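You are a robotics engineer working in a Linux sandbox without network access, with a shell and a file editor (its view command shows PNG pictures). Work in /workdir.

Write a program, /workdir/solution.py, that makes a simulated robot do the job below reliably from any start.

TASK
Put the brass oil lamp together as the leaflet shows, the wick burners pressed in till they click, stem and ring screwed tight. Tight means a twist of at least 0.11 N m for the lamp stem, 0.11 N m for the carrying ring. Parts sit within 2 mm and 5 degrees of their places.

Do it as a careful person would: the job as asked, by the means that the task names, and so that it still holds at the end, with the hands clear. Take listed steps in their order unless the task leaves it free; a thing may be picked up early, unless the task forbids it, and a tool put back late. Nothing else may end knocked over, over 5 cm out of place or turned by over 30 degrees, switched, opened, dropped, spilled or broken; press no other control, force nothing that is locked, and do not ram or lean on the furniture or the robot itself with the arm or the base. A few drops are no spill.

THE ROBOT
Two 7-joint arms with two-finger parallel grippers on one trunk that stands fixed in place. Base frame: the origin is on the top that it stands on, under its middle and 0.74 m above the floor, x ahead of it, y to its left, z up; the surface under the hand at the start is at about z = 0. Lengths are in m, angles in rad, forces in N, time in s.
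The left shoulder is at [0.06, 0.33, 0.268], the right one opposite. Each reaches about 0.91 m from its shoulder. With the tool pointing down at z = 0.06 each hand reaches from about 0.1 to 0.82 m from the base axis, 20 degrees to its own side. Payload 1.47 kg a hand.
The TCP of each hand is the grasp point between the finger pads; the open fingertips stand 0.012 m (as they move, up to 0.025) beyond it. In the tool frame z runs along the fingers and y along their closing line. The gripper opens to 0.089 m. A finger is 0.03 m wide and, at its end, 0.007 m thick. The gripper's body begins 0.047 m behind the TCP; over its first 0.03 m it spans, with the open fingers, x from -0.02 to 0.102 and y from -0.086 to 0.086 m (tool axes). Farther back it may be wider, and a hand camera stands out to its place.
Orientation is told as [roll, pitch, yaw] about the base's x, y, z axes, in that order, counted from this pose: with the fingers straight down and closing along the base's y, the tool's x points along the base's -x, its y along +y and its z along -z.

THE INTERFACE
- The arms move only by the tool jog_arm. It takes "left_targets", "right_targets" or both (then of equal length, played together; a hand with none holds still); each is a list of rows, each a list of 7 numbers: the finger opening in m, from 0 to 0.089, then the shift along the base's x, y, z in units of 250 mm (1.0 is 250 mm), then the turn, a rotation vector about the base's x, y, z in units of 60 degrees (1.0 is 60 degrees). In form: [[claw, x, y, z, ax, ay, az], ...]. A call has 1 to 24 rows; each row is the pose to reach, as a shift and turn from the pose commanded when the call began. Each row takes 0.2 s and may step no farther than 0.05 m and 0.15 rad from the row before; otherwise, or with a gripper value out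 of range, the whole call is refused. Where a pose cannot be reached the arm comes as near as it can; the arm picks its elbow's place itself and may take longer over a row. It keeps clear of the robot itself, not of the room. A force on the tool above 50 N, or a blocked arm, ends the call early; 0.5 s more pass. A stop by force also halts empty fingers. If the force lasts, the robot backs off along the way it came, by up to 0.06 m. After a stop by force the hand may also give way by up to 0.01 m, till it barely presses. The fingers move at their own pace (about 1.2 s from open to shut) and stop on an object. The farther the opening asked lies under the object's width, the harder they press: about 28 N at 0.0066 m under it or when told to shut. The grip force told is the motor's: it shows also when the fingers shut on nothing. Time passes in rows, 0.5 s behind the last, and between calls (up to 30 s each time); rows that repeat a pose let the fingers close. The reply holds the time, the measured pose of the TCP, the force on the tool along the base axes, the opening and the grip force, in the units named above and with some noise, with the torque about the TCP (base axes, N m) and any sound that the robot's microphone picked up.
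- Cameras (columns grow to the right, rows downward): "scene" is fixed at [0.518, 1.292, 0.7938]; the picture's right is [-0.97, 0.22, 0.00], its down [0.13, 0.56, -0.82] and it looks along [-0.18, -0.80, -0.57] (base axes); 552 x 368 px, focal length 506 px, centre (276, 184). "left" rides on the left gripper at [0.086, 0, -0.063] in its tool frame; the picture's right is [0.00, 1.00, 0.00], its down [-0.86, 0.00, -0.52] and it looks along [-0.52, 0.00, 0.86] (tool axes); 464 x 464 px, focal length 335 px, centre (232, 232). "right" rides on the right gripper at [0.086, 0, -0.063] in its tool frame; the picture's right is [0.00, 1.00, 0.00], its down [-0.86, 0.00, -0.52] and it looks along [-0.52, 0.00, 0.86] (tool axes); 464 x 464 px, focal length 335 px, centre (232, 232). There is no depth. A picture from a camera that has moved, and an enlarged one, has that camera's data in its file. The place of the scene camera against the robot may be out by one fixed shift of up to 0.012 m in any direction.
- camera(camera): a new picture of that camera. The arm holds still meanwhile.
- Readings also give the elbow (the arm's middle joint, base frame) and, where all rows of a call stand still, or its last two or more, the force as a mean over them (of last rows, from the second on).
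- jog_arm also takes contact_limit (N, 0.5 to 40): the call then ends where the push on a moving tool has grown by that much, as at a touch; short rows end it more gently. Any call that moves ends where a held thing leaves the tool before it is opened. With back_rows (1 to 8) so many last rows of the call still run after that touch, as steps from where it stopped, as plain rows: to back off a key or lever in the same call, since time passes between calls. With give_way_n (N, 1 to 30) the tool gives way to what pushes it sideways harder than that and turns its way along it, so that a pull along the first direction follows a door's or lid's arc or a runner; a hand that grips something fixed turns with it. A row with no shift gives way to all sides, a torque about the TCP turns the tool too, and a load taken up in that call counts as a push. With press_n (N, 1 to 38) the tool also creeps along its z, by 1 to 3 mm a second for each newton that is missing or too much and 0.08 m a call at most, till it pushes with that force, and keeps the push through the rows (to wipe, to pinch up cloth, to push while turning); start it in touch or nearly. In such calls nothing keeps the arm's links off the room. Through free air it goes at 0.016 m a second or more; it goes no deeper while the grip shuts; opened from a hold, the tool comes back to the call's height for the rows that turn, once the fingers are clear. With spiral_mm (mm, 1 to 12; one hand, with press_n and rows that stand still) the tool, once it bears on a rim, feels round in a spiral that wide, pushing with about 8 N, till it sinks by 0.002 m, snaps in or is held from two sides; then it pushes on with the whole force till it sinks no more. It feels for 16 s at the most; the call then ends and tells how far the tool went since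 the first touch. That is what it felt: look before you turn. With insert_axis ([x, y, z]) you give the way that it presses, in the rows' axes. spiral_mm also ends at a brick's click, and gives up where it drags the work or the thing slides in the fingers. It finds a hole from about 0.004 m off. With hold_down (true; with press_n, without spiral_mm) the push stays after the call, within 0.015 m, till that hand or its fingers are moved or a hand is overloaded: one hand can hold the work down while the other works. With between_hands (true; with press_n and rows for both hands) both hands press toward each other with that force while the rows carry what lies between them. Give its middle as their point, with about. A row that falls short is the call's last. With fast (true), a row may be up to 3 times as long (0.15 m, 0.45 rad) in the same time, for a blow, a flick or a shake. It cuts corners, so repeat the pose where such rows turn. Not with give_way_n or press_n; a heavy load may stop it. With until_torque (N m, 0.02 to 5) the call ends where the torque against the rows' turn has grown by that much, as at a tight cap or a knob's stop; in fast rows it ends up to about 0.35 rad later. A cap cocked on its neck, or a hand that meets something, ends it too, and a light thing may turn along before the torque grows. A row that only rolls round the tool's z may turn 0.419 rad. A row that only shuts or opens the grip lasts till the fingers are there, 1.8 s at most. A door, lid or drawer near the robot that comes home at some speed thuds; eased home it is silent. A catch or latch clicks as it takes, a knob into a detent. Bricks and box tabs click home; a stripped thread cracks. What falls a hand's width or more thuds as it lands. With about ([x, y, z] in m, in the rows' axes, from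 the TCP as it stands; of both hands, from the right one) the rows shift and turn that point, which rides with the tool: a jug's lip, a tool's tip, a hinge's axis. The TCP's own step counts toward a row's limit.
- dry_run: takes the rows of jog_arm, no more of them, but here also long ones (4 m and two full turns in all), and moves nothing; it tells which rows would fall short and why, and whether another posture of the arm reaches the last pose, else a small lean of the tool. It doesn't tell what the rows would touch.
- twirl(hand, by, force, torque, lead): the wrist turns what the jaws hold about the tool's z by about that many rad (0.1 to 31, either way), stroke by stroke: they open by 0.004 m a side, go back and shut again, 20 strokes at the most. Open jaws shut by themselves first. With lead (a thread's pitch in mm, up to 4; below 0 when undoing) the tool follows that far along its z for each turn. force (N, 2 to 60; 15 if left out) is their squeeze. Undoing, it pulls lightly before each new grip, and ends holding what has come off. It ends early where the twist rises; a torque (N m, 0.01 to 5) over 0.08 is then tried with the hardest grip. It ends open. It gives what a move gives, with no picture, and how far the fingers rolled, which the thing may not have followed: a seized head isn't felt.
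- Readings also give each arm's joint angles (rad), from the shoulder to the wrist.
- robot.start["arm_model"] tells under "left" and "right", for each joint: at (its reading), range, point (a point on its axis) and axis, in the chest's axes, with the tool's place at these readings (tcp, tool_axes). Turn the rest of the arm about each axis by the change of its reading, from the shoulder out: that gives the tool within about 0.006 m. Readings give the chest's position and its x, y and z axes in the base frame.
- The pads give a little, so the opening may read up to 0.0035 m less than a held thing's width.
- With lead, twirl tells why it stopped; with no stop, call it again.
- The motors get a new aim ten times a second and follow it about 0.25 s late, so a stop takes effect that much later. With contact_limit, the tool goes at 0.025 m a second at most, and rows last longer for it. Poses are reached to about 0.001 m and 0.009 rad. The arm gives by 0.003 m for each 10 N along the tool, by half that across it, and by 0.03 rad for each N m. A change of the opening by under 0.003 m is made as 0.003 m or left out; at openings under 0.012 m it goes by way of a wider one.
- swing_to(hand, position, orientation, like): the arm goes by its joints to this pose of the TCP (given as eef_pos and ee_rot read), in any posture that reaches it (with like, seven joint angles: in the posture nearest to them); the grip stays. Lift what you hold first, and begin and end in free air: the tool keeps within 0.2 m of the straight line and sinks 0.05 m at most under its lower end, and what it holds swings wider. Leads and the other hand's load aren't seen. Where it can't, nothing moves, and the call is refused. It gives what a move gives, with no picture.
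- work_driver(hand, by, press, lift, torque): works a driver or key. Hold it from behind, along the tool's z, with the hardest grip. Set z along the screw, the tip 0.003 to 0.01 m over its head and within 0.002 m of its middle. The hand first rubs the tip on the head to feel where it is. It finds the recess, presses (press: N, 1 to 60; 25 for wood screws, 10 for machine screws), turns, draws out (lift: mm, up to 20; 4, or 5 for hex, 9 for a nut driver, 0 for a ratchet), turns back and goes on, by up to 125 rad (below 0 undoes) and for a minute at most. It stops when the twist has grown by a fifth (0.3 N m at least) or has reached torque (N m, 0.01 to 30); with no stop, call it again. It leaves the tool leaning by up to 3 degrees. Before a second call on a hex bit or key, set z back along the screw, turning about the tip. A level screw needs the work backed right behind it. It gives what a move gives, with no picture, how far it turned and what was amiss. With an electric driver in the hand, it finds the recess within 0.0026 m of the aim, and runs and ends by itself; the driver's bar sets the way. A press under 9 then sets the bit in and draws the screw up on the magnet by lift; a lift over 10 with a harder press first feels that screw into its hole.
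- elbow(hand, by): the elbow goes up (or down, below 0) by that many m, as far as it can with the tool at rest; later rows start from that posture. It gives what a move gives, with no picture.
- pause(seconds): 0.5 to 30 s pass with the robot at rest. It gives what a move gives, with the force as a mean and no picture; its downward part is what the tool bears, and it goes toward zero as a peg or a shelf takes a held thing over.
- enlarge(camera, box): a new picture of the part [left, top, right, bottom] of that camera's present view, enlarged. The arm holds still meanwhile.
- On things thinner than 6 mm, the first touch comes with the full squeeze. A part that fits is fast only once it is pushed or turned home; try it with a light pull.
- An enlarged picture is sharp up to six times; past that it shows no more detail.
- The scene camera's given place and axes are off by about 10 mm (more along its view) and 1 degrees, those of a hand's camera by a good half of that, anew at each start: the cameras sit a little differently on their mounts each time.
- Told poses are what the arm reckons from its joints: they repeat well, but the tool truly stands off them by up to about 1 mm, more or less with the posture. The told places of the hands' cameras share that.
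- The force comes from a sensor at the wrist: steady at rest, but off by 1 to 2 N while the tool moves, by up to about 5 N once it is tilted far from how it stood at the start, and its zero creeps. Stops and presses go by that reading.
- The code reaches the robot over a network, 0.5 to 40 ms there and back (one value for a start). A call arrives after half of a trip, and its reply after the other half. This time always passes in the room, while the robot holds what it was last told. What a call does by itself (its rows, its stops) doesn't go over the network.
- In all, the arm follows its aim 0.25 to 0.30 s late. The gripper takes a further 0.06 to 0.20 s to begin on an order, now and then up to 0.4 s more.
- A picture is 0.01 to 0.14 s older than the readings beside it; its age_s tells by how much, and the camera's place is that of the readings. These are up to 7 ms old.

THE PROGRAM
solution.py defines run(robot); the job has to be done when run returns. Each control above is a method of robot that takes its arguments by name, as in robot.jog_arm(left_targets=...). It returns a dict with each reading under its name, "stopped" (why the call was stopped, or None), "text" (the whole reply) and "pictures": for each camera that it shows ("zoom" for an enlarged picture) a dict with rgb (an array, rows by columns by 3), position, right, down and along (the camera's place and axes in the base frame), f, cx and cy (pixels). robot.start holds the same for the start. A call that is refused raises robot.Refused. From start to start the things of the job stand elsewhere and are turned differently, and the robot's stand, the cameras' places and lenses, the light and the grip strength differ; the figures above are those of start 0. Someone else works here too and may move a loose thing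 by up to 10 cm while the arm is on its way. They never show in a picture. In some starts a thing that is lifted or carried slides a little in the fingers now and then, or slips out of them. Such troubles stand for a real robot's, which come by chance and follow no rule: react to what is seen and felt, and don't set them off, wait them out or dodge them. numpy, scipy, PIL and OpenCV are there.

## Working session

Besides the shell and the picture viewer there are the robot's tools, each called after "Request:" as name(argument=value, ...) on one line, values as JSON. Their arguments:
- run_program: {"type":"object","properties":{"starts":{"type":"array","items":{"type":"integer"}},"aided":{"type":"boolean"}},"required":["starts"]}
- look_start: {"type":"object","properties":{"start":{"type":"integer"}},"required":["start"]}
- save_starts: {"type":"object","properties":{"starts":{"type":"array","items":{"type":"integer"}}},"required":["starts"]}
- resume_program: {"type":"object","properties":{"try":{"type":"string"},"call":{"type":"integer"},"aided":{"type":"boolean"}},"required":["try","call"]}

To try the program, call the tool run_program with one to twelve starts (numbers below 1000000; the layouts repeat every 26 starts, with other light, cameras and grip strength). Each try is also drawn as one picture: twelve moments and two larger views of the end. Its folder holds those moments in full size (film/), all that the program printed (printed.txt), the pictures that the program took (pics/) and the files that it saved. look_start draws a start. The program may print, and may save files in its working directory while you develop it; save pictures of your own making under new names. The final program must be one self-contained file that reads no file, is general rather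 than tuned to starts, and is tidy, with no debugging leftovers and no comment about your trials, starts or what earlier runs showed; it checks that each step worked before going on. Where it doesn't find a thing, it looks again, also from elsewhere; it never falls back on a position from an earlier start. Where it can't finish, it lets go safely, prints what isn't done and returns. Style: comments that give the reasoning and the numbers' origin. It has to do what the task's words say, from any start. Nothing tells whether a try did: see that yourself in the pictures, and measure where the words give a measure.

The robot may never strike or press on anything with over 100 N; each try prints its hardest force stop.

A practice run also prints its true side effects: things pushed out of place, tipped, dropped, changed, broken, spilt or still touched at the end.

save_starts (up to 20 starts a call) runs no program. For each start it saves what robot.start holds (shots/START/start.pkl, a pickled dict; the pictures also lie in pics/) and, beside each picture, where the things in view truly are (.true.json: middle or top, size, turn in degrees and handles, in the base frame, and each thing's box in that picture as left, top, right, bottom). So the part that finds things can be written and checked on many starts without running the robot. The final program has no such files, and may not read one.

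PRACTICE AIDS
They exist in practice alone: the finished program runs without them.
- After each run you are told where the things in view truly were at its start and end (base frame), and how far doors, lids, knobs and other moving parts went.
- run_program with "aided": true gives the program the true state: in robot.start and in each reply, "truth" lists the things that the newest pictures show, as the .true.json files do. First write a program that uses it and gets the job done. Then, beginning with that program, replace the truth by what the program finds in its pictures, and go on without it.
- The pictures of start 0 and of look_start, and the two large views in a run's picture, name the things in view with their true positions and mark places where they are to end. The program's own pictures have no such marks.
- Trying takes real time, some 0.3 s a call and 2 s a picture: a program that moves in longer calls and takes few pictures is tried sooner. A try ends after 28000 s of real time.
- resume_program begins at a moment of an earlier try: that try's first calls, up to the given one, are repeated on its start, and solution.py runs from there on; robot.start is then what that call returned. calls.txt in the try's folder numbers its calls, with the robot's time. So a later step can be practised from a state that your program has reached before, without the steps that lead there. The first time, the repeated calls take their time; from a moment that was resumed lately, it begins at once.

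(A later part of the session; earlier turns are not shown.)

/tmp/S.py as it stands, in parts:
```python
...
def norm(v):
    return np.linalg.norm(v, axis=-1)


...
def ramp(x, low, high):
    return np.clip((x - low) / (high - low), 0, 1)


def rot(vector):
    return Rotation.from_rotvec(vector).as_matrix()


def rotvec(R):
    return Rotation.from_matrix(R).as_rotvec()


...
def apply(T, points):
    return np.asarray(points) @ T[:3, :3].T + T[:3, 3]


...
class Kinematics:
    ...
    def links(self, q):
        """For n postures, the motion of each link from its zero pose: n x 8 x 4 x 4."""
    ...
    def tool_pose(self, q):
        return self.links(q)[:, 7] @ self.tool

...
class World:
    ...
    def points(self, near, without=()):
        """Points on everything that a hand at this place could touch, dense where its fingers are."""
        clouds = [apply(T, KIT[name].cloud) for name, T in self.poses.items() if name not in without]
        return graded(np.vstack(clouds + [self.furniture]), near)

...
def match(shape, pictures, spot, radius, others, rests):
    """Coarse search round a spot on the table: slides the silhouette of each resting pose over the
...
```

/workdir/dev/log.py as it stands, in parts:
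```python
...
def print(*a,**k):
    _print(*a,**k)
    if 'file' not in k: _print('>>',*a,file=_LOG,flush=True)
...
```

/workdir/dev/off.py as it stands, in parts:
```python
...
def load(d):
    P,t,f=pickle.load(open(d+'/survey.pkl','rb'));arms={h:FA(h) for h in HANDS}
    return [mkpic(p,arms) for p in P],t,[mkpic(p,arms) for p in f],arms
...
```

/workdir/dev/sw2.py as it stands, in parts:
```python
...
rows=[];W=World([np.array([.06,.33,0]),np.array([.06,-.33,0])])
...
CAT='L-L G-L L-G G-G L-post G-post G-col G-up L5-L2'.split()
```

```bash
cd /workdir && export OMP_NUM_THREADS=1 OPENBLAS_NUM_THREADS=1; cat > /tmp/c.py <<'E'
exec(open('/workdir/dev/sw2.py').read())
F,bad,R=pickle.load(open('/tmp/F.pkl','rb'))
idx={}
for i,s in enumerate(rows): idx.setdefault((s['run'],s['n'],s['like'].tobytes()),i)
last=None
for s,f,b in zip(R,F,bad):
    if b and s['run']>='043':
        i=idx[s['run'],s['n'],s['like'].tobytes()]
        if last and i-last<3: last=i;continue
        last=i
        seq=''.join('x' if t['dq']==9 else 'G' if np.allclose(t['like'],s['like']) else '.' for t in rows[i:i+7])
        print(s['run'][9:],s['n'],s['hand'][0],seq,'w%.0f'%(s['w']*1e3),np.round(s['q0'],1),np.round(s['like'],1),'tilt%.1f ex%.2f tz%.1f'%(f[9],f[10],f[7]))
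E
python3 -W ignore /tmp/c.py | sed 's/ \+/ /g;s/\[ /[/g;s/ \]/]/g'
```

```text
157 231 l x.x.G.. w25 [-0.7 0.3 0.1 2.5 2.3 -1.1 0.2] [-0.9 -0.4 -0.1 2.6 1.1 0.3 -1.] tilt0.3 ex0.43 tz-0.7
159 367 l x.G.... w14 [1.8 0.6 -1.6 2.3 0.4 1.6 -1.5] [1.3 -0.5 -1.3 2.1 -0.3 1.4 -0.2] tilt0.3 ex0.05 tz-0.8
161 636 l x.G.... w17 [0.9 -0.2 0.4 2.5 0.1 1.5 -0.5] [0.6 -0.4 -0. 1.9 -0. 2. 2.2] tilt1.0 ex0.27 tz-0.8
163 564 l x.x.G.. w16 [0.1 -0.9 -1.1 2.7 2.4 -1.2 -1.8] [0.1 -0.7 -0.9 2.4 1.4 0.3 -1.2] tilt1.4 ex0.01 tz-0.2
164 380 r x.Gxx.. w14 [1.3 1.1 -2. 2.8 1. 1.3 -1.8] [1.4 -0.3 -1.7 1.9 0.2 1.8 -0.8] tilt0.8 ex0.00 tz-0.7
164 382 r xx..G.. w14 [1.4 -0.3 -1.7 1.9 0.2 1.8 -0.7] [2. 0.5 -0.7 1.8 -1. 1.7 -0.6] tilt1.6 ex0.11 tz-0.1
165 322 r x.x.G.. w14 [2.8 0.8 -2. 2.5 -2.1 -1.2 -1.9] [2.1 0.3 -1.3 2.3 -0.1 -0.1 -1.1] tilt0.9 ex0.71 tz-0.5
165 484 r x.x.Gxx w14 [1.2 0.5 -1.1 2. 0.7 1. -2.4] [1.7 -0.3 -1.2 2.4 1.3 -0.1 -1.4] tilt0.7 ex0.37 tz-0.6
165 487 r xx..G.. w14 [1.6 -0.2 -1.2 2.4 1.4 -0.1 -1.4] [2.1 -1.1 -1.3 2.7 2. -1.3 -0.4] tilt0.7 ex0.30 tz-0.6
166 501 l x.G.x.. w14 [0.3 0.2 1.5 2. -0.2 1.3 -0.9] [0.2 -0.3 0.7 2. -0.4 1.6 -0.8] tilt0.6 ex0.05 tz-0.8
166 504 l x.G.... w14 [0.1 -0.9 -0.1 2. -0.5 1.9 -0.7] [-0.4 0.5 1. 1.9 0.8 1.1 0.7] tilt1.2 ex0.21 tz-0.4
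169 606 l x.G.... w16 [0.8 0.5 0.8 1.9 -0.7 1.4 -0.5] [1.1 -0.5 0.3 2.5 -0.5 1.9 2.4] tilt1.7 ex0.69 tz-0.5
173 88 l x.x.G.. w14 [-0.8 -0.9 1.1 2.7 -2.2 -1. 0.] [-0.2 -0.2 1. 2.3 -1.3 -0. 0.8] tilt1.1 ex0.33 tz-0.6
173 440 l x.G.... w14 [-0.2 -1. 0.6 2.6 0.2 1.2 -2.3] [1.2 0.4 -0.3 2.1 -0.7 2. 2.6] tilt2.0 ex0.63 tz0.0
173 580 l x.G.... w16 [2. 0.7 -1.7 2.4 0.6 1.1 -1.3] [1.1 -0.4 -1.3 2. 0.4 1.4 0.3] tilt0.7 ex0.05 tz-0.7
173 722 l x.G.... w16 [1.8 0.9 -1. 1.5 0.5 1.9 2.7] [1.5 0.6 -1.4 1.8 -0.1 2. -0.8] tilt1.7 ex0.52 tz-0.6
175 620 l xx..G.. w15 [0. -0.9 0.4 2.7 -1.7 -0.7 0.9] [0.1 -0.7 0.3 2.4 -0.7 0.3 0.8] tilt0.6 ex0.20 tz-0.2
156 474 r x.G.... w14 [1. 0.2 0.7 2.3 -0.1 0.8 2.5] [1. 0.3 0.6 2. -1.5 1.4 0.2] tilt1.2 ex0.42 tz-0.3
156 642 l xx..G.. w16 [-2. 0.4 1.7 1.9 -0. 2.4 -2.2] [-0.1 -0.6 -0. 2.6 -0.4 1.9 -0.3] tilt1.9 ex0.59 tz-0.4
158 580 r x.G.... w18 [1.1 0.3 0.6 2. -0.6 1.1 -0.8] [1.1 -0.3 0.6 2.2 -1. 2. 2.2] tilt1.8 ex0.78 tz-0.2
160 618 r x.G.... w10 [0. 0.6 1.3 2.2 -0.5 0.7 2.4] [0. 0.3 1.3 1.9 -0.8 1. 0.3] tilt0.6 ex0.31 tz-0.9
167 464 l xx..Gx. w14 [-1.6 0.6 -1.3 2.4 0.2 1.5 2.2] [-1.4 -0.8 -1. 2.6 0.4 1.9 0.8] tilt2.2 ex0.35 tz-0.3
167 467 l x.G.... w14 [-1.4 -0.8 -0.9 2.6 0.4 1.9 0.8] [-0.8 -0.5 0.5 2.5 0.7 1.4 0.9] tilt0.8 ex0.00 tz-0.3
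167 531 l x.G.... w16 [-1. 0.6 1.6 2.2 -0.7 1. 0.9] [-0.6 -0.4 1. 2.2 0.6 1. 0.6] tilt0.3 ex0.24 tz-1.0
167 618 r x.G.... w44 [0.7 0.2 0.6 1.6 0.1 1.3 -1.6] [0.2 0.5 0.6 1.8 1.5 1.2 0.9] tilt1.7 ex0.90 tz-0.0
168 269 r x.G.... w58 [0.3 0.3 0.5 1.7 0.5 1. 1.9] [0.6 -0.1 0.6 1.6 -0.4 0.9 -0.4] tilt1.3 ex0.87 tz-0.7
168 382 l x.G.... w14 [-0.6 0.6 1.7 2.5 2.4 -0.9 1.7] [-0.8 0.2 1.8 2.5 1.9 0.2 0.6] tilt0.8 ex0.18 tz-0.7
170 421 l xx..G.. w14 [-0.8 0.3 1.4 2.3 1.4 -0.4 -0.6] [-1.5 -0. 1. 1.9 0.6 0.1 -1.8] tilt1.6 ex0.17 tz-0.4
172 408 r x.G.... w14 [1.8 0.5 -1.5 1.9 0.1 1.4 1.6] [1.8 0.7 -0.8 1.9 -0.2 2.1 -0.6] tilt2.0 ex0.32 tz0.0
174 128 r xx..G.. w14 [-0.1 -0.2 0.8 2.2 -1.2 0. 0.1] [-0.9 -1. 1.2 2.7 -2.1 -1.1 -0.] tilt1.1 ex0.22 tz-0.4
174 480 r x.x.G.. w14 [-0.9 -0.9 1.1 2.7 -2.2 -1. 0.1] [-0.4 -0.5 0.9 2.6 -1. -0.1 0.1] tilt1.0 ex0.14 tz-0.6
176 480 l x.G..x. w14 [0.4 0.6 1.3 2.1 -0.7 0.9 -2.7] [0.8 0.1 1. 2.1 -0.5 1.3 0.3] tilt0.5 ex0.39 tz-0.9
179 455 l x.G.... w14 [-0.1 0.6 1.7 2.4 2.3 -1. -0.1] [-0. 0.3 1.4 2.1 1.6 0.2 0.5] tilt1.1 ex0.00 tz-0.5
179 600 l x.x.Gxx w3 [0.2 0.2 -1. 2.8 -2.3 -1.1 1.1] [0.5 0. -1. 2.3 -1.3 -0.1 1.1] tilt0.8 ex0.06 tz-0.7
179 603 l xx..G.. w3 [0.4 0. -0.9 2.3 -1.3 -0.1 1.1] [0.7 -0.1 -0.9 1.9 -0.3 0.8 1.] tilt0.6 ex0.07 tz-0.6
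180 494 l x.x.G.. w16 [1.4 -0.9 -1.1 2.7 2.2 -1.1 0.8] [1.3 -0.7 -0.9 2.4 1. 0.1 1.6] tilt1.2 ex0.03 tz-0.3
183 227 l x.G.... w25 [-0.4 0.1 0.4 2.6 2.2 -0.8 -0.3] [-0.7 -0.2 -0.1 2.4 1.2 0.1 0.2] tilt0.8 ex0.00 tz-0.6
183 630 l xx..x.G w16 [1.8 -1.1 -0.3 2.5 2.1 -0.8 0.5] [2. -0.8 -0.4 2.6 1. 0.5 1.] tilt0.5 ex0.35 tz-0.1
183 632 l x.G.... w16 [1.9 -0.9 -0.4 2.6 1.6 -0.2 0.7] [2. -0.8 -0.4 2.6 1. 0.5 1.] tilt0.3 ex0.05 tz-0.1
183 753 r x.G.... w44 [1.1 -0.3 0. 2.1 0. 1.9 0.9] [1.1 0.3 -0.4 2. 1.5 1.9 -2.3] tilt2.0 ex1.38 tz-0.0
184 465 r x.G.... w14 [-1.3 0.4 2.2 2.3 1.7 -0.3 0.6] [-1.3 0.1 2.1 2.2 0.9 0.5 1.] tilt0.3 ex0.15 tz-0.5
184 596 r x.G.... w18 [1. 0.1 0.5 2. -0.3 1.2 -0.] [0.6 0.5 0.7 1.7 -0. 2.5 -2.7] tilt1.7 ex0.85 tz-0.1
187 290 l x.G.... w58 [0.9 -0. 0.5 2.1 0.5 1.1 -1.4] [0.7 -0.5 0.2 2.2 -0.2 1.8 2.5] tilt0.6 ex1.15 tz-0.9
198 826 l xxxxx.. w18 [-1.5 -0.6 0.2 2. 0.2 1.7 0.] [-1.7 -0.6 0.2 2.1 0.1 1.7 -0.1] tilt0.0 ex0.00 tz-1.0
204 406 l x.G.... w14 [-0.5 0.7 1.4 2.2 -0.8 1. -2.4] [-0.3 0.2 1. 1.8 -1.1 1.9 -0.2] tilt1.1 ex0.54 tz-0.5
```

```bash
cd /workdir && export OMP_NUM_THREADS=1 OPENBLAS_NUM_THREADS=1; cat > /tmp/c.py <<'E'
exec(open('/workdir/dev/sw2.py').read())
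import re
F,bad,R=pickle.load(open('/tmp/F.pkl','rb'))
force={}
for run in {s['run'] for s in R}:
    for l in open(f'/workdir/runs/{run}/log.txt'):
        m=re.match(r'#(\d+) .* w[\d.-]+/(\d+)N',l)
        if m: force[run,int(m.group(1))]=int(m.group(2))
H=[(s,b,f) for s,b,f in zip(R,bad,F) if force.get((s['run'],s['n']),0)>10]
print(len(H),sum(b for _,b,_ in H),bad.sum())
X=[]
for s,b,f in H:
    k=K[s['hand']];q=np.linspace(s['q0'],s['like'] if b or s['stopped'] else s['q1'],21);T=k.tool_pose(q);Rm=T[:,:3,:3]
    v=rotvec(Rm[-1]@Rm[0].T);S=np.array([rot(v*t)@Rm[0] for t in np.linspace(0,1,21)])
    dev=norm(rotvec(Rm@S.transpose(0,2,1)));ang=lambda a,b:np.arccos(np.clip((a*b).sum(-1),-1,1))
    up=Rm[:,2];z=Rm[:,:,2]
    a0=norm(rotvec(Rm@Rm[0].T));a1=norm(rotvec(Rm@Rm[-1].T))
    t0=ang(up,up[0]);t1=ang(up,up[-1])
    X.append([dev.max(),ang(up,S[:,2]).max(),ang(z,S[:,:,2]).max(),ang(up[:,None],S[None,:,2]).min(1).max(),(a0+a1).max()-a0[-1],t0.max()-t0[-1],np.minimum(t0,t1).max(),f[1],f[2],f[3]])
X=np.array(X);b=np.array([h[1] for h in H])
for j,n in enumerate('dev updev zdev upnear ex t0ex tmin pdev perp sink'.split()):
    o=np.argsort(X[:,j]);cuts=(np.array([0,.3,.5,.7,.8,.9,.95,.97,.99,1])*len(o)).astype(int)
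    print(n.ljust(7),' '.join('%4.0f'%(100*b[o[a:c]].mean()) for a,c in zip(cuts,cuts[1:])),np.percentile(X[:,j],[80,90,95,97,99]))
pickle.dump((H,X),open('/tmp/H.pkl','wb'))
E
python3 -W ignore /tmp/c.py
```

```text
1221 92 96
dev        0    6    7    9   14   23   16   38   46 [0.18 0.29 0.4  0.5  3.11]
updev      0    4    9    6   18   23   12   25   62 [0.15 0.25 0.34 0.45 0.9 ]
zdev       0    5    8    4   18   21   24   25   46 [0.16 0.26 0.34 0.42 0.56]
upnear     1    5    9    7   15   18   12   25   62 [0.13 0.2  0.3  0.41 0.79]
ex         1    5    7   11   14   20   36   29   31 [0.04 0.09 0.17 0.24 1.16]
t0ex       7    8    9    7    7    8    8    4    8 [0.   0.02 0.07 0.11 0.17]
tmin       4    6    5   11   11    8    8   29   69 [0.58 0.77 0.89 1.03 1.16]
pdev       1    7    9    8   11   23   24   29   15 [0.05 0.07 0.09 0.1  0.12]
perp       2    5    9    8   11   15   28   17   31 [0.05 0.07 0.08 0.1  0.11]
sink       6    6    5    5   13   16   16   17   15 [0.   0.   0.01 0.01 0.02]
```

```bash
cd /workdir && export OMP_NUM_THREADS=1 OPENBLAS_NUM_THREADS=1; cat > /tmp/c.py <<'E'
exec(open('/workdir/dev/sw2.py').read())
H,X=pickle.load(open('/tmp/H.pkl','rb'))
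prev={(s['run'],s['n']):s for s in rows if s['dq']<9}
bins=np.arange(-.1,1.7,.1)
for lo,hi in((0,.05),(.05,.15),(.15,.3),(.3,9)):
    e=[s['dt']-0.7-np.abs(s['q1']-s['q0']).max()/0.9 for (s,b,f),x in zip(H,X) if not b and lo<=x[1]<hi and prev.get((s['run'],s['n']-1),{}).get('hand')==s['hand']]
    print(lo,np.histogram(e,bins)[0],sum(np.array(e)>1.6))
q6=np.array([np.abs(np.linspace(s['q0'][5],s['like'][5],9)).min() for s,_,_ in H]);b=np.array([h[1] for h in H])
for lo,hi in((0,.1),(.1,.3),(.3,.6),(.6,9)):
  for j in (1,3):
    m=(q6>=lo)&(q6<hi);bb=[0,.02,.04,.06,.08,.1,.15,.2,.3,.5,9]
    print(lo,' '.join(f'{x}/{y}'.rjust(7) for x,y in zip(np.histogram(X[m&b,j],bb)[0],np.histogram(X[m,j],bb)[0])))
print()
for (s,bb,f),x,q in zip(H,X,q6):
    if q>.6 and (bb and x[1]<.15 or x[1]>.4): print('x' if bb else '.',np.round(s['q0'],1),np.round(s['like'],1),x[[0,1,2,7]],'tilt%.1f'%f[9],'w%.0f'%(s['w']*1e3))
E
python3 -W ignore /tmp/c.py | awk 'NR<=12{print;next}{gsub(/ +/," ");print}'
```

```text
0 [ 23 150  73  22   7   0   1   1  11  22  15   0   0   0   0   0   0] 0
0.05 [ 7 58 47 24  8  8  3  2  2 10  8  2  1  2  0  2  0] 2
0.15 [ 0 15 19  7  7  2  1  1  2  6  2  3  0  1  1  0  0] 0
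0.3 [1 5 1 4 2 0 3 1 0 1 1 0 2 1 0 0 2] 0
0    0/17    1/14     5/6    6/10     3/3     6/7     6/9    8/12     6/8     0/0
0    2/26    5/12     7/9     5/8     2/3    7/10     4/6    7/10     2/2     0/0
0.1    0/12     0/7     4/6     1/4     0/2     0/5     1/1     1/2     0/1     0/0
0.1    0/14     2/9     2/9     2/3     0/1     0/3     0/0     1/1     0/0     0/0
0.3     0/9     0/7     0/7     0/7     0/2     0/2     0/3     0/3     0/6     1/1
0.3    0/12    0/11     0/4     0/5     0/3     0/1     0/3     0/5     0/2     1/1
0.6   1/241   1/181   2/133    3/98    2/66   4/119    5/66    6/73    7/43   12/28
0.6   1/271   3/214   3/138    3/90    3/61   4/110    9/59    3/48    3/33   11/24

. [1.2 0.2 0.1 2.2 0.4 0.7 1.7] [ 1.1 0. -0. 1.8 -0.4 0.8 -1.2] [3.11 0.85 0.31 0.02] tilt0.6 w10
. [ 0.4 -0.4 0.3 2.8 0.2 0.7 0. ] [ 1.8 0.4 -0.2 2.1 -1.7 1.4 -0.6] [0.44 0.41 0.31 0.12] tilt1.6 w14
. [-0.6 -0.4 -0.6 2.8 0.5 1. 1.1] [ 0.7 -0.8 -0.2 2.5 0.4 1.8 -2.1] [3.12 0.98 0.46 0.1 ] tilt1.3 w18
x [-0.3 0.3 1.6 2.1 0. 1.7 -1.9] [ 0. -0.1 1. 2. 0.3 1.6 -1.7] [0.06 0.06 0.06 0.02] tilt0.3 w16
. [ 0.7 -0.5 0.2 2.9 0.2 0.8 -1.8] [0. 0.1 0.6 2.2 1. 1.3 0.7] [3.09 0.94 0.59 0.04] tilt1.0 w14
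. [ 0.3 0.7 -1.2 2.4 0.5 2.3 -0.3] [ 0.2 -1.3 -0.3 2.4 -0.4 1.9 0.9] [0.65 0.45 0.62 0.05] tilt1.7 w0
. [ 0.2 0.5 0.4 1.8 0.4 1.1 -2. ] [ 0.3 -0.6 0.3 2.3 -0.1 1.8 2.4] [3.01 0.89 0.23 0.02] tilt0.9 w58
. [ 1.4 0.2 -0.6 2.3 0.1 0.7 -2.1] [ 1.3 0.2 0.1 1.9 -1.6 1.7 -0.9] [0.47 0.47 0.35 0.09] tilt1.6 w14
x [ 1.8 0.6 -1.8 2.5 0.8 0.9 2.6] [ 1.3 0.3 -1.4 2.1 0.3 2.6 -0. ] [0.65 0.43 0.65 0.09] tilt1.6 w14
. [-0.9 -0.3 -0.3 2.7 -0.1 0.7 0.3] [ 0.1 0.4 0.5 1.8 -0.1 1.7 -2. ] [3.14 0.81 0.46 0.12] tilt0.8 w14
. [ 1.2 0.1 -0.1 1.8 -1.2 0.8 1.9] [ 1. -0.3 -0.2 2.1 0. 2.1 0.1] [0.53 0.47 0.5 0.11] tilt1.9 w18
. [ 0.7 -0.3 0.2 2.7 0.1 0.7 -1.8] [ 1.5 0.6 -0.1 1.8 -1.5 1.6 -0.8] [0.43 0.42 0.36 0.08] tilt1.6 w14
x [ 1.7 -0.3 -0.4 2.4 -1.2 1.9 2.5] [ 1.1 -0.1 -0.6 2. -0.1 2.1 0.6] [0.5 0.48 0.5 0.06] tilt2.2 w44
. [ 1.1 -0.1 -0.6 2. -0.1 2.1 0.6] [ 0.6 0.2 -0.8 1.6 1. 2.3 -1.4] [0.44 0.44 0.43 0.04] tilt2.1 w44
. [-0.5 0.4 -0.8 2.1 0.5 1.5 0.2] [ 1. -0.1 -0.2 2.2 -0.2 1.4 2.2] [0.46 0.45 0.46 0.13] tilt1.0 w58
x [-2.3 0.2 1.7 2.2 0.2 0.9 -0.4] [-2.4 -0.2 1.6 2.1 -0.3 1.7 -0.5] [0.09 0.04 0.04 0.03] tilt1.0 w14
x [-2.3 -0.2 1.6 2.1 -0.3 1.7 -0.6] [-1.7 0.2 1.3 2.2 0.1 1.8 0. ] [0.09 0.09 0.09 0.01] tilt0.3 w14
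. [ 2.2 0.9 -2.7 2.4 0.4 1.6 -0.4] [ 1.1 0.8 -0.4 1.5 -0.3 1.7 1.5] [0.49 0.43 0.49 0.07] tilt1.1 w17
x [ 1.9 0.7 -1.6 2.6 -0.1 1.1 2.2] [ 1.8 0. -1.2 2. -0.1 1.5 1.2] [0.11 0.1 0.1 0.04] tilt1.0 w16
x [ 0.6 0.3 0.7 2.1 0.1 0.7 -1.3] [0.6 0.6 0.4 1.9 1.7 1.2 0.7] [3.06 1.69 0.9 0.07] tilt1.8 w14
. [-1.4 0.4 0.6 2. -0.2 2.1 -2.4] [ 0. -1.2 -0.2 2.7 -0.2 1.6 -0.5] [0.63 0.62 0.57 0.04] tilt1.4 w0
x [-2.5 0.7 1.5 2.5 -0.1 1.3 -2.2] [-0.7 -0.3 0.8 2.1 0.4 2. 0.3] [0.58 0.58 0.56 0.07] tilt1.6 w26
. [-0.4 -0.6 -0.4 2.5 0.7 1.4 -2.3] [ 0.4 -0.8 0.5 2.3 0.1 1.8 -0.8] [0.47 0.45 0.47 0.07] tilt1.3 w18
x [ 1.8 0.6 -1.6 2.3 0.4 1.6 -1.5] [ 1.3 -0.5 -1.3 2.1 -0.3 1.4 -0.2] [0.11 0.1 0.11 0.02] tilt0.3 w14
x [ 0.9 -0.2 0.4 2.5 0.1 1.5 -0.5] [ 0.6 -0.4 -0. 1.9 -0. 2. 2.2] [3.13 0.91 0.24 0.05] tilt1.0 w17
x [ 1.4 -0.3 -1.7 1.9 0.2 1.8 -0.7] [ 1.7 0.1 -1.2 1.9 -0.4 1.8 -0.6] [0.05 0.05 0.05 0.02] tilt1.0 w14
. [ 0.4 0.1 -0.2 2.3 0. 0.7 -1.4] [ 1.3 0. -0. 1.7 -0.9 1.7 1.3] [0.46 0.45 0.4 0.05] tilt0.9 w14
. [-0.2 -0.1 -0.3 2.3 0.7 0.9 0.7] [ 0.2 -0.7 0.5 2.4 -0.2 1.8 -1. ] [3. 0.65 0.99 0.12] tilt0.4 w26
. [ 0.3 0.4 0.4 1.8 0.3 1.1 -1.9] [ 0.3 -0.7 0.3 2.4 -0.1 1.8 2.3] [3.04 0.66 0.19 0.03] tilt0.7 w58
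x [ 0.3 0.2 1.5 2. -0.2 1.3 -0.9] [ 0.2 -0.3 0.7 2. -0.4 1.6 -0.8] [0.07 0.06 0.06 0.08] tilt0.6 w14
x [ 0.8 0.5 0.8 1.9 -0.7 1.4 -0.5] [ 1.1 -0.5 0.3 2.5 -0.5 1.9 2.4] [3.14 1.68 0.37 0.04] tilt1.7 w16
. [ 0.2 0.3 1.4 1.6 -0.1 2.6 -0.1] [-0.2 0.3 0.5 1.7 0.2 1.6 -1.8] [0.42 0.42 0.41 0.1 ] tilt1.4 w14
x [-0.2 -1. 0.6 2.6 0.2 1.2 -2.3] [ 1.2 0.4 -0.3 2.1 -0.7 2. 2.6] [3.12 1.81 0.25 0.05] tilt2.0 w14
. [ 0.1 0.7 1.5 2.3 -0.8 1. -2.7] [-0.4 0.6 1. 1.4 -0.1 1.9 -0.5] [3.02 0.57 0.51 0.08] tilt0.7 w14
x [ 2. 0.7 -1.7 2.4 0.6 1.1 -1.3] [ 1.1 -0.4 -1.3 2. 0.4 1.4 0.3] [0.06 0.04 0.03 0.07] tilt0.7 w16
x [ 1.8 0.9 -1. 1.5 0.5 1.9 2.7] [ 1.5 0.6 -1.4 1.8 -0.1 2. -0.8] [0.15 0.12 0.15 0.04] tilt1.7 w16
. [-2.1 1.4 2. 2.8 -1.1 1.5 2.3] [-2.4 0.2 1.9 2.1 0.5 0.9 0.9] [0.43 0.41 0.43 0.08] tilt0.7 w14
. [-0.4 -0.2 -0.7 2.6 0.6 1. 0.9] [-0. -0.3 0.1 1.7 0.8 2.1 -2.4] [3.12 1.25 0.43 0.12] tilt1.5 w18
x [-2. 0.4 1.7 1.9 -0. 2.4 -2.2] [-0.1 -0.6 -0. 2.6 -0.4 1.9 -0.3] [0.57 0.57 0.52 0.04] tilt1.9 w16
x [ 1.1 0.3 0.6 2. -0.6 1.1 -0.8] [ 1.1 -0.3 0.6 2.2 -1. 2. 2.2] [3.06 1.85 0.54 0.03] tilt1.8 w18
x [-1.6 0.6 -1.3 2.4 0.2 1.5 2.2] [-1.4 -0.8 -1. 2.6 0.4 1.9 0.8] [0.07 0.06 0.07 0.08] tilt2.2 w14
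x [-1.6 0.6 -1.3 2.4 0.2 1.5 2.2] [-1.5 -0.1 -1.1 2.5 0.3 1.7 1.5] [0.03 0.02 0.02 0.02] tilt1.3 w14
x [-1.4 -0.8 -0.9 2.6 0.4 1.9 0.8] [-0.8 -0.5 0.5 2.5 0.7 1.4 0.9] [0.16 0.14 0.09 0.11] tilt0.8 w14
x [ 0.7 0.2 0.6 1.6 0.1 1.3 -1.6] [0.2 0.5 0.6 1.8 1.5 1.2 0.9] [3.14 1.7 0.85 0.07] tilt1.7 w44
x [0.3 0.3 0.5 1.7 0.5 1. 1.9] [ 0.6 -0.1 0.6 1.6 -0.4 0.9 -0.4] [3.12 1.52 0.47 0.02] tilt1.3 w58
. [ 1. -0.4 0.1 2.8 0.1 0.7 1.7] [-0.2 0.1 0.6 2. 0.4 1.8 -1.6] [0.49 0.48 0.48 0.03] tilt0.8 w14
. [-0.1 0.1 0.1 2.3 -0.3 1.2 2.6] [ 0.1 -0.7 0.2 2.4 0.4 1.8 -2.6] [3.06 0.8 0.07 0.03] tilt0.8 w58
x [ 1.8 0.5 -1.5 1.9 0.1 1.4 1.6] [ 1.8 0.7 -0.8 1.9 -0.2 2.1 -0.6] [0.35 0.14 0.34 0.03] tilt2.0 w14
. [ 0.3 -1. -1.3 2.5 -1. 1.3 -2.2] [ 0.7 -0. -0.8 2.6 0.5 2. 0.3] [0.49 0.41 0.49 0.02] tilt1.6 w14
. [ 1.3 0.3 -0.1 2.1 -1.2 0.7 2.1] [ 1.3 -0.4 0.1 2.2 -0.4 2. -0.5] [0.43 0.41 0.4 0.06] tilt1.6 w18
. [ 1.1 0.8 -0.1 1.3 -0.4 1.6 2.5] [ 1.2 -0.3 -0.1 2.3 -0.9 1.5 -1. ] [3.13 1.45 0.19 0.04] tilt1.7 w16
. [ 1.4 -0.9 0.1 2.2 0. 1.7 -1. ] [0.4 0.2 0. 2.3 0.7 0.9 1. ] [3.02 0.65 0.41 0.11] tilt0.6 w14
. [-0.7 -0.3 -0.6 2.7 0.8 1.2 -2.4] [ 0.2 -0.8 0.2 2.4 0.4 1.8 0.6] [0.6 0.55 0.59 0.1 ] tilt1.3 w18
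x [ 1.1 -0.3 0. 2.1 0. 1.9 0.9] [ 1.1 0.3 -0.4 2. 1.5 1.9 -2.3] [0.95 0.8 0.95 0.08] tilt2.0 w44
x [ 1. 0.1 0.5 2. -0.3 1.2 -0. ] [ 0.6 0.5 0.7 1.7 -0. 2.5 -2.7] [0.59 0.52 0.58 0.05] tilt1.7 w18
x [ 0.9 -0. 0.5 2.1 0.5 1.1 -1.4] [ 0.7 -0.5 0.2 2.2 -0.2 1.8 2.5] [3.06 0.72 0.27 0.03] tilt0.6 w58
. [ 0.9 -0.4 0.4 2.8 0.2 0.7 1.6] [-0.4 0. 0.6 1.9 0.6 2. -1.3] [0.5 0.5 0.48 0.04] tilt1.0 w14
. [-0.4 1. -1.1 1.7 0.5 2.1 2.7] [ 0.7 -0.3 -0.3 2. 0.2 1.9 0.7] [3.11 1.4 0.58 0.14] tilt1.7 w14
. [ 1.4 0.3 -0.2 2.1 -1.1 0.7 2. ] [ 1.4 -0.4 -0.1 2.2 -0.3 2. -0.3] [0.45 0.43 0.42 0.06] tilt1.6 w18
. [ 0. 0. 0.6 2.4 -0. 0.7 -2.5] [-0.4 -0.3 -0.3 2. 0.7 1.8 0.1] [3.02 0.67 0.54 0.07] tilt0.9 w14
```

```bash
cd /workdir && export OMP_NUM_THREADS=1 OPENBLAS_NUM_THREADS=1; cat > /tmp/b.py <<'E'
exec(open('/workdir/dev/sw2.py').read())
import collections
R=pickle.load(open('/tmp/R.pkl','rb'))
for j,lim in((0,32),(2,6),(6,22),(7,12),(8,25)):
    print(CAT[j]);seen={}
    for s in R:
        g=s['pg'][j]
        if g.min()<lim and g.min()<g[0]-1:
            seen.setdefault((s['run'][:3]+s['run'][9:]),[]).append(('x' if s['dq']==9 else '')+('%d'%g.min())+('e' if g[-1]<g.min()+1 else ''))
    for r,v in seen.items():
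        if any('x' in a for a in v) or j==6: print('  ',r,' '.join(v[:16]),len(v))
E
python3 -W ignore /tmp/b.py; cat dev/fake.py | head -70
```

```text
L-L
   041105 x18 17 20e 18e 17 5
   041126 26 x18e x18e x18e 27e x18e 22e x18e x18e x18e x18e 26e x18e 22e x18e 8 20
   043166 27e 16 x28 27e 25 24 15e 22 29 17 24 11
   045176 23 24 26 x19e x19e x19e 28e x19e x9e 11e x9e x16e x16e x15e x25e x4e 24
   045184 18 24e 29 29 14 x22 23 7
   045197 31e 30e 23e 23 x31e x31e x31e x31e x31e 9
   045198 x19e 19e 17 24e x12e x11e x11e x28e x11e x28e 10
   045204 26 x16 22 x16 x16e x19e 21e x19e x31e 31e 29 x15e 26e 13
L-G
   041126 x-1e 1e x-1e 0e x-1e x-1e 1e x-1e 0e x-1e -1e 11
   041129 1 x-9 -7 3
   044158 x3 x2 x2 3e 4e 3e 0 7
   044162 4 x-5 -6 -18e 4
   044168 -17 x-5e -5e 3e 4
   045176 x0e x0e x0e 2e x0e x0 0 0 x-5 x-5 -2e x-6 x-5e x-3e x-2e x-10e 22
   045197 x2e x1e x2e x2e x2e -22e -29e -31 -12e -19 0 11
   045204 x-1 x-1 x0e x4e x4e x-1 0e x-10 x-9e 2e x-9e x-5e x-4e -1e x-5e 15
G-col
   03653 6 x8e x8e x15e x8e x15e x8e x16e x8e x16e 11 x8e x8e x8e x8e 12e 98
   03764 20 17 4 x10e x9e x9e x9e 14e x9e 10e 4 12 x11e x11e x11e x11e 137
   03856 12 1
   041105 11e 21e 6 3
   041108 6 20 2
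   041126 16 15 9e 3
   041129 12e 1
   042133 15e 19 18 21e 15e 19e 21 16 8
   042137 12 x9 9 21 15e 2e 15e 7
   042140 10 1
   042149 12 18 16 16 19e 17e 17e 7
   043157 11e x19e x19e x19e x19e x19e 21e 19 8
   043159 19 21 8e 14 4
   043163 9e 1
   043166 16 14 8 17 9 4e 6
   043175 21e 14e 13 3
   044156 16e 11e 2
   044158 x17e x17e x17e x17e x17e 21 15 7
   044160 5 20 11e 10 4
   044167 20 1
   044168 19 1
   044170 16 3e 2
   044174 6e 1
   044181 12e 11e 6 19e 16 19 15 20 8
   045176 12 1
   045183 11e 8e x10 9 8 0e 6
   045184 19e 15 2
   045187 18e 1
   045204 16 16 5 x6 7 14e 6
G-up
   03653 -3 x-1e x-1e x-1e x-1e 10e x-1e x-1e x-1e x-1e 5 8e 6 4 -4e 15
   041126 11 10e 9 11e 11e x6e x6e x6e x6e x6e -4 11
   044167 1 9e x11e 11e 4
L5-L2
   042137 x22e x22e x22e 3
   043157 x11e x11e x11e x11e 20e x11e 6
   043175 20e x9e x13e x13e 15e x13e 6
   044158 x20e x20e x20e x20e x20e x17e 22e 16e 8
   044160 22e x15e x15e x15e x15e 23e x15e 19e x15e 9
   044167 x17e x17e x17e x17e x17e 5
   045198 20e x11 11e 3
# kinematic fake robot: planning only. usage: fake.py [-v] LAYOUT[:seed] ...
import glob,pickle,sys,time,types,traceback
_src=''.join(open(f).read() for f in sorted(glob.glob('/workdir/src/*.py')))
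exec(compile(_src,'/tmp/S.py','exec'));open('/tmp/S.py','w').write(_src)
np.set_printoptions(precision=2,suppress=True,linewidth=200)
LAY=pickle.load(open('/workdir/dev/layouts.pkl','rb'));V='-v' in sys.argv
class Robot:
    class Refused(Exception): pass
    def __init__(s,L):
        s.start=dict(L['start']);s.n=0;s.block={h:0 for h in HANDS};s.turns=0;s.swings=0;s.push=0
        s.kin={h:Kinematics(s.start['arm_model'][h],np.array(s.start['chest position'])) for h in HANDS}
        s.q={h:np.array(s.start[h+'_joint angles']) if L['q'] is None else L['q'][i] for i,h in enumerate(HANDS)};s.w={h:OPEN for h in HANDS}
        s.start.update(s.reply())
    def reply(s,**k):
        r=dict(stopped=None,heard=None);s.n+=1
        for h in HANDS:
            T=s.kin[h].tool_pose(s.q[h])[0]
            r.update({h+'_joint angles':s.q[h],h+'_eef_pos':T[:3,3],h+'_ee_rot':Rotation.from_matrix(T[:3,:3]@tool_axes(0)).as_euler('xyz'),h+'_grip_width':s.w[h],h+'_mean force':np.zeros(3),h+'_ft_force':np.zeros(3),h+'_moment':np.zeros(3),h+'_finger_force':0})
        r.update(k);return r
    def dry_run(s,**a): return dict(text='')
    def pause(s,seconds): return s.reply()
    def swing_to(s,hand,position,orientation,like): s.q[hand]=np.array(like);s.swings+=1;return s.reply()
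    def jog_arm(s,**a):
        h='left' if 'left_targets' in a else 'right';k=s.kin[h];T0=k.tool_pose(s.q[h])[0];rows=a[h+'_targets']
        for r in rows[::-1][::3][::-1]:
            G=shifted(turned(T0,np.array(r[4:])*60*DEG,T0[:3,3]+np.array(a.get('about',(0,0,0)))),np.array(r[1:4])*.25)
            if norm(np.array(r[4:]))>0.9 and abs(T0[2,2])>.99 and abs(r[6])>.9:
                q=s.q[h].copy();q[6]+=np.sign(k.jacobian(k.links(q))[0,5,6])*rotvec(G[:3,:3]@k.tool_pose(q)[0,:3,:3].T)[2]
            else: q=s.q[h]
            s.q[h]=np.clip(k.solve(G,q,25)[0][0],k.low,k.high)
        w=rows[-1][0]
        if w<s.w[h]-1e-4: w=max(w,0.008 if w==0 and not s.block[h] else s.block[h])
        elif w>s.w[h]+1e-4 and s.w[h]==s.block[h]: s.block[h]=0
        s.w[h]=w
        if 'until_torque' in a: s.turns+=1;return s.reply(stopped='torque' if s.turns%3==0 else None)
        return s.reply(heard='click' if len(rows)==3 and rows[1]==rows[2] else None)
def note(*a):
    NOTES.append(' '.join(map(str,a)))
    if V: _print('   ',*a,flush=True)
_print=print
def print(*a): note('!!',*a)
class Pic:
    def __init__(s,arm): s.camera=s.told=arm.pose@arm.camera;s.arm=arm
    def shows(s,c,p): return np.ones(len(p))
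def snap(arm,points=None,margin=0): return Pic(arm)
def refine(fits,pictures,*a,**k):
    for f in fits: f.quality,f.spread,f.support=1,0,{p:100 for p in pictures}
    return fits[0]
def recognise(name,guess,pictures,world): return refine([Fit(KIT[name].pieces,guess,None)],pictures)
_pick=Job.pick
def _fpick(self,name,plan):
    A=self.world.poses[name]@inv(plan.grip);G=plan.goal@inv(plan.grip)
    if plan.cost>4.5 or V or plan.goal[2,3]<0.035: note(f"{name}{' STAGE' if plan.goal[2,3]<0.035 else ''} c{plan.cost:.1f} {plan.arm.hand[0]} w{plan.hold.width*1e3:.0f} p{np.arcsin(A[2,0])/DEG:.0f}>{np.arcsin(G[2,0].clip(-1,1))/DEG:.0f} r{np.arcsin(A[2,1])/DEG:.0f}")
    plan.arm.grip(plan.hold.width+PLAY);plan.arm.robot.block[plan.arm.hand]=plan.hold.least-MM;return _pick(self,name,plan)
Job.pick=_fpick
def _twist(self,p): self._tw=getattr(self,'_tw',0)+0.02;return self._tw
Arm.twist=_twist
_vp=viewing_postures;_look=look;BEST=[]
def viewing_postures(*a):
    r=_vp(*a);BEST.extend(x[0] for x in r);return r
def look(*a,**k):
    BEST.clear();r=_look(*a,**k);LOOKS.append(min(BEST))
    if min(BEST)>7.5: note(f'look{min(BEST):.0f}@{CUR[0]}')
    return r
_mount=Job.persist;CUR=['']
def _fmount(self,name,*a): CUR[0]=name;_mount(self,name,a[0],ATTEMPTS)
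Job.persist=_fmount
_inspect=Job.inspect
def _finspect(self,name,*a):
    h=_inspect(self,name,*a);self.world.poses[name]=shifted(self.world.poses[name],-h*EZ);return 0
```

```bash
cd /workdir && export OMP_NUM_THREADS=1 OPENBLAS_NUM_THREADS=1; cat > /tmp/b.py <<'E'
exec(open('/workdir/dev/sw2.py').read())
for s in rows:
    k=K[s['hand']];L=k.links(s['like'])[0];s['P']=np.array([apply(L[i],k.points[i]) for i in range(8)])
R=sorted(rows,key=lambda s:s['P'][4,2]-s['P'][7,2])
seen=set()
for s in R[:60]:
    key=(s['run'],s['n'])
    if key in seen: continue
    seen.add(key);k=K[s['hand']]
    got='' if s['q1'] is None else np.round([(apply(k.links(s['q1'])[0][i],k.points[i])[2]-s['P'][7,2])*1e3 for i in(3,4,6)])
    if len(seen)<26: print(s['run'],s['n'],'dq%.2f'%s['dq'],np.round((s['P'][[3,4,6],2]-s['P'][7,2])*1e3),got,s['like'][4:6],'w%.0f'%(s['w']*1e3))
print('backward')
B=[s for s in rows if ramp(-s['like'][5], -0.2, 0.3) * ramp(np.cos(s['like'][4]), 0, 0.5)>0.7]
print(len(B),np.histogram([s['dq'] for s in B],[0,.1,.2,.3,.5,1,8,10])[0],[round(s['w']*1e3) for s in B if s['dq']==9])
print('all flips')
for s in rows:
    if 0.45<s['dq']<9 and abs(s['like'][1])>0.1: print(s['run'],s['n'],'dq%.2f'%s['dq'],'S' if s['stopped'] else '',np.round((s['P'][[3,4,6],2]-s['P'][7,2])*1e3),s['like'],np.round(s['g']).astype(int).min())
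E
python3 -W ignore /tmp/b.py | sed 's/ \+/ /g'
```

```text
024_start15 211 dq0.59 [-566. -246. -142.] [-545. -239. -141.] [-0.34 0.32] w89
024_start15 208 dq0.08 [-364. -240. -129.] [-363. -240. -129.] [-0.39 -1.04] w89
024_start2 144 dq9.00 [-318. -232. -111.] [ 0.63 -0.75] w89
024_start2 146 dq0.56 [-318. -232. -111.] [-236. -232. -111.] [ 0.63 -0.75] w89
024_start23 251 dq1.65 [-553. -219. -100.] [-537. -206. -100.] [-0.54 0.32] w89
024_start16 273 dq0.02 [-552. -204. -88.] [-552. -203. -87.] [-1.25 0.72] w89
024_start2 145 dq0.54 [-381. -202. -115.] [-365. -191. -115.] [ 1.03 -0.95] w89
024_start15 209 dq0.08 [-281. -188. -86.] [-283. -187. -86.] [-0.37 -0.69] w89
024_start23 250 dq1.41 [-490. -185. -111.] [-462. -144. -110.] [-1.49 0.01] w89
024_start2 147 dq0.02 [-453. -160. -54.] [-453. -160. -54.] [0.53 0.43] w89
024_start15 210 dq0.11 [-290. -142. -65.] [-291. -135. -64.] [-0.36 -0.35] w89
028_start0 146 dq9.00 [ 36. -111. -93.] [1.06 1.41] w89
028_start0 147 dq9.00 [ 36. -111. -93.] [1.06 1.41] w89
028_start0 148 dq9.00 [ 36. -111. -93.] [1.06 1.41] w89
034_start4 4 dq9.00 [221. -98. -15.] [-1.33 -1.56] w89
034_start4 5 dq9.00 [221. -98. -15.] [-1.33 -1.56] w89
034_start4 6 dq0.04 [221. -98. -15.] [221. -98. -14.] [-1.33 -1.56] w89
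033_start55 649 dq0.86 [154. -68. 0.] [ 35. -18. -0.] [-0.02 -1.01] w44
033_start55 651 dq0.04 [154. -68. 0.] [150. -67. -1.] [-0.02 -1.01] w44
024_start23 76 dq0.00 [-218. -65. -36.] [-218. -64. -35.] [ 1.47 -0.12] w89
024_start15 213 dq0.95 [-271. -60. -12.] [-235. -45. -11.] [0.99 0.77] w89
024_start23 265 dq0.01 [-223. -59. -16.] [-223. -59. -17.] [1.25 0.39] w89
043_start175 603 dq0.01 [ 79. -59. 4.] [ 79. -59. 4.] [-1.33 -0.67] w25
043_start175 604 dq0.02 [107. -57. -1.] [112. -57. -0.] [-2.15 -0.88] w25
024_start23 55 dq0.02 [-194. -51. -31.] [-194. -51. -29.] [1.49 0.36] w89
backward
123 [39 7 1 0 3 1 72] [89, 14, 42, 42, 42, 42, 42, 42, 42, 42, 42, 42, 42, 42, 42, 42, 42, 42, 42, 42, 42, 42, 42, 42, 42, 42, 42, 42, 42, 42, 42, 42, 42, 42, 42, 42, 42, 42, 42, 42, 42, 42, 42, 42, 42, 42, 42, 42, 42, 42, 42, 42, 42, 42, 42, 42, 42, 42, 42, 42, 42, 42, 42, 42, 42, 42, 42, 42, 42, 42, 42, 14]
all flips
024_start15 29 dq1.73 [-329. 14. 51.] [ 2.16 -1.92 -0.17 2.3 -0.69 1.53 -0.47] -299
024_start15 68 dq3.22 [-125. 201. 137.] [ 0.99 -1.53 0.21 2.07 -0.08 2.28 -2.48] -95
024_start15 98 dq0.92 [-43. 249. 149.] [ 1.27 -1.17 -0.1 1.97 -0.24 2.38 -1.08] -13
024_start15 148 dq1.73 [-65. 225. 144.] [-0.02 -1.49 -0.03 2.31 0.29 2.19 -1.02] -35
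024_start15 174 dq0.76 [-48. 185. 124.] [ 1.38 -1.43 0.37 2.43 -0.2 1.9 -2.02] -18
024_start15 204 dq2.85 [-100. 181. 131.] [ 1.09 -1.03 0.2 1.87 0.06 1.8 -1.42] -70
024_start15 211 dq0.59 [-566. -246. -142.] [ 0.13 -1.12 0.36 1.04 -0.34 0.32 -2.74] -536
024_start15 213 dq0.95 [-271. -60. -12.] [ 0.05 -1.19 -0.22 2.31 0.99 0.77 0.9 ] -241
024_start15 232 dq1.41 [-103. 188. 127.] [ 0.23 -1.51 -0.17 2.3 0.41 2.11 2.16] -73
024_start15 252 dq1.35 [-338. 8. 49.] [ 1.36 -1.46 0.04 1.52 -0.44 1.86 -1.42] -308
024_start15 255 dq0.46 [-29. 245. 150.] [-0.2 -1.09 0.34 1.9 0.42 2.25 2.46] 1
024_start15 263 dq1.66 [-66. 241. 149.] [ 1.28 -1.48 -0.05 2.21 0.06 2.36 -0.98] -36
024_start16 45 dq3.50 [-74. 248. 149.] [ 1.61 -1.42 -0.17 2.01 -0.15 2.56 -1.94] -44
024_start16 52 dq0.50 [-338. 8. 48.] [ 0.58 -1.14 -0.13 1.49 -0.13 1.54 -1.09] -308
024_start16 105 dq3.19 [-55. 246. 149.] [ 2.37 -1.44 0.03 2.21 -0.06 2.37 -1.66] -25
024_start16 243 dq0.45 [-60. 196. 136.] [ 0.27 -1.68 0.44 2.55 0.79 1.83 2.68] -30
024_start16 276 dq0.57 [-55. 186. 133.] [ 0.43 -1.47 -0.4 2.42 -0.59 1.67 -0.77] -25
024_start2 48 dq0.45 [-54. 226. 146.] [ 1.15 -1.48 -0.23 2.3 -0.45 2.09 -2.66] -24
024_start2 99 dq3.51 [-271. 29. 60.] [ 0.91 -0.99 0.21 1.73 0.12 1.23 -0.53] -241
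024_start2 144 dq2.28 [-346. -139. -42.] [-0.21 -0.92 0.68 1.84 0.23 0.17 1.75] -316
024_start2 145 dq0.54 [-381. -202. -115.] [ 0.72 -0.53 0.63 1.67 1.03 -0.95 0.69] -351
024_start2 146 dq0.56 [-318. -232. -111.] [ 0.02 -1.07 0.97 2.23 0.63 -0.75 1.92] -288
024_start2 224 dq1.91 [-91. 222. 138.] [ 1.47 -1.4 0.27 2.01 -0.23 2.51 -1.09] -61
024_start2 273 dq3.38 [-126. 217. 141.] [-0.7 -1.53 0.05 1.97 0.83 2.59 2.18] -96
024_start23 54 dq3.52 [-53. 206. 140.] [-0.88 -1.23 0.08 2.19 0.31 1.87 2.62] -23
024_start23 64 dq4.01 [-44. 237. 142.] [ 1.34 -1.36 -0.01 2.23 -0.44 2.35 -1.47] -14
024_start23 89 dq1.84 [-370. -23. 31.] [-0.12 -1.41 -0.01 1.79 0.33 1.42 0.53] -340
024_start23 224 dq1.12 [-36. 226. 147.] [ 0.73 -1.32 0.07 2.27 0.06 1.99 0.12] -6
024_start23 249 dq3.32 [-65. 185. 133.] [ 1.81 -0.95 -0.09 1.95 -0.07 1.67 -0.18] -35
024_start23 250 dq1.41 [-490. -185. -111.] [ 1.62 -0.97 0.03 1.71 -1.49 0.01 1.57] -460
024_start23 251 dq1.65 [-553. -219. -100.] [ 0.97 -1.17 -0.06 1.71 -0.54 0.32 1.4 ] -523
024_start23 259 dq2.82 [-60. 164. 122.] [-0.23 -1.51 0.04 2.61 0.39 1.52 2.59] -30
033_start55 493 dq0.46 S [141. 247. 150.] [-0.68 -1. 0.3 2.46 0.25 1.66 -0.75] 33
033_start55 649 dq0.86 [154. -68. 0.] [ 0.67 0.73 0.76 2.01 -0.02 -1.01 2.67] 33
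033_start56 451 dq0.57 S [106. 103. 71.] [ 0.19 -0.24 1.22 1.89 -0.84 0.73 1.86] 36
034_start9 11 dq0.55 [-20. -30. -26.] [ 1.66 0.94 -0.26 0.9 -1.36 2.35 -1.4 ] 10
034_start9 13 dq0.57 [-20. -30. -26.] [ 1.66 0.94 -0.26 0.9 -1.36 2.35 -1.4 ] 10
034_start9 15 dq0.56 [-20. -30. -26.] [ 1.66 0.94 -0.26 0.9 -1.36 2.35 -1.4 ] 10
034_start9 17 dq0.55 [-20. -30. -26.] [ 1.66 0.94 -0.26 0.9 -1.36 2.35 -1.4 ] 10
042_start149 570 dq1.14 S [216. -49. 16.] [ 0.54 0.57 0.3 2.11 -0.19 -0.97 2.26] 124
043_start164 609 dq0.53 S [223. 184. 120.] [ 0.5 -0.85 -0.17 2.74 0.52 0.95 1.87] 26
045_start177 67 dq1.72 S [408. 201. 88.] [ 1.32 -0.46 -1.37 2.6 -0.18 1.59 0.51] 11
```

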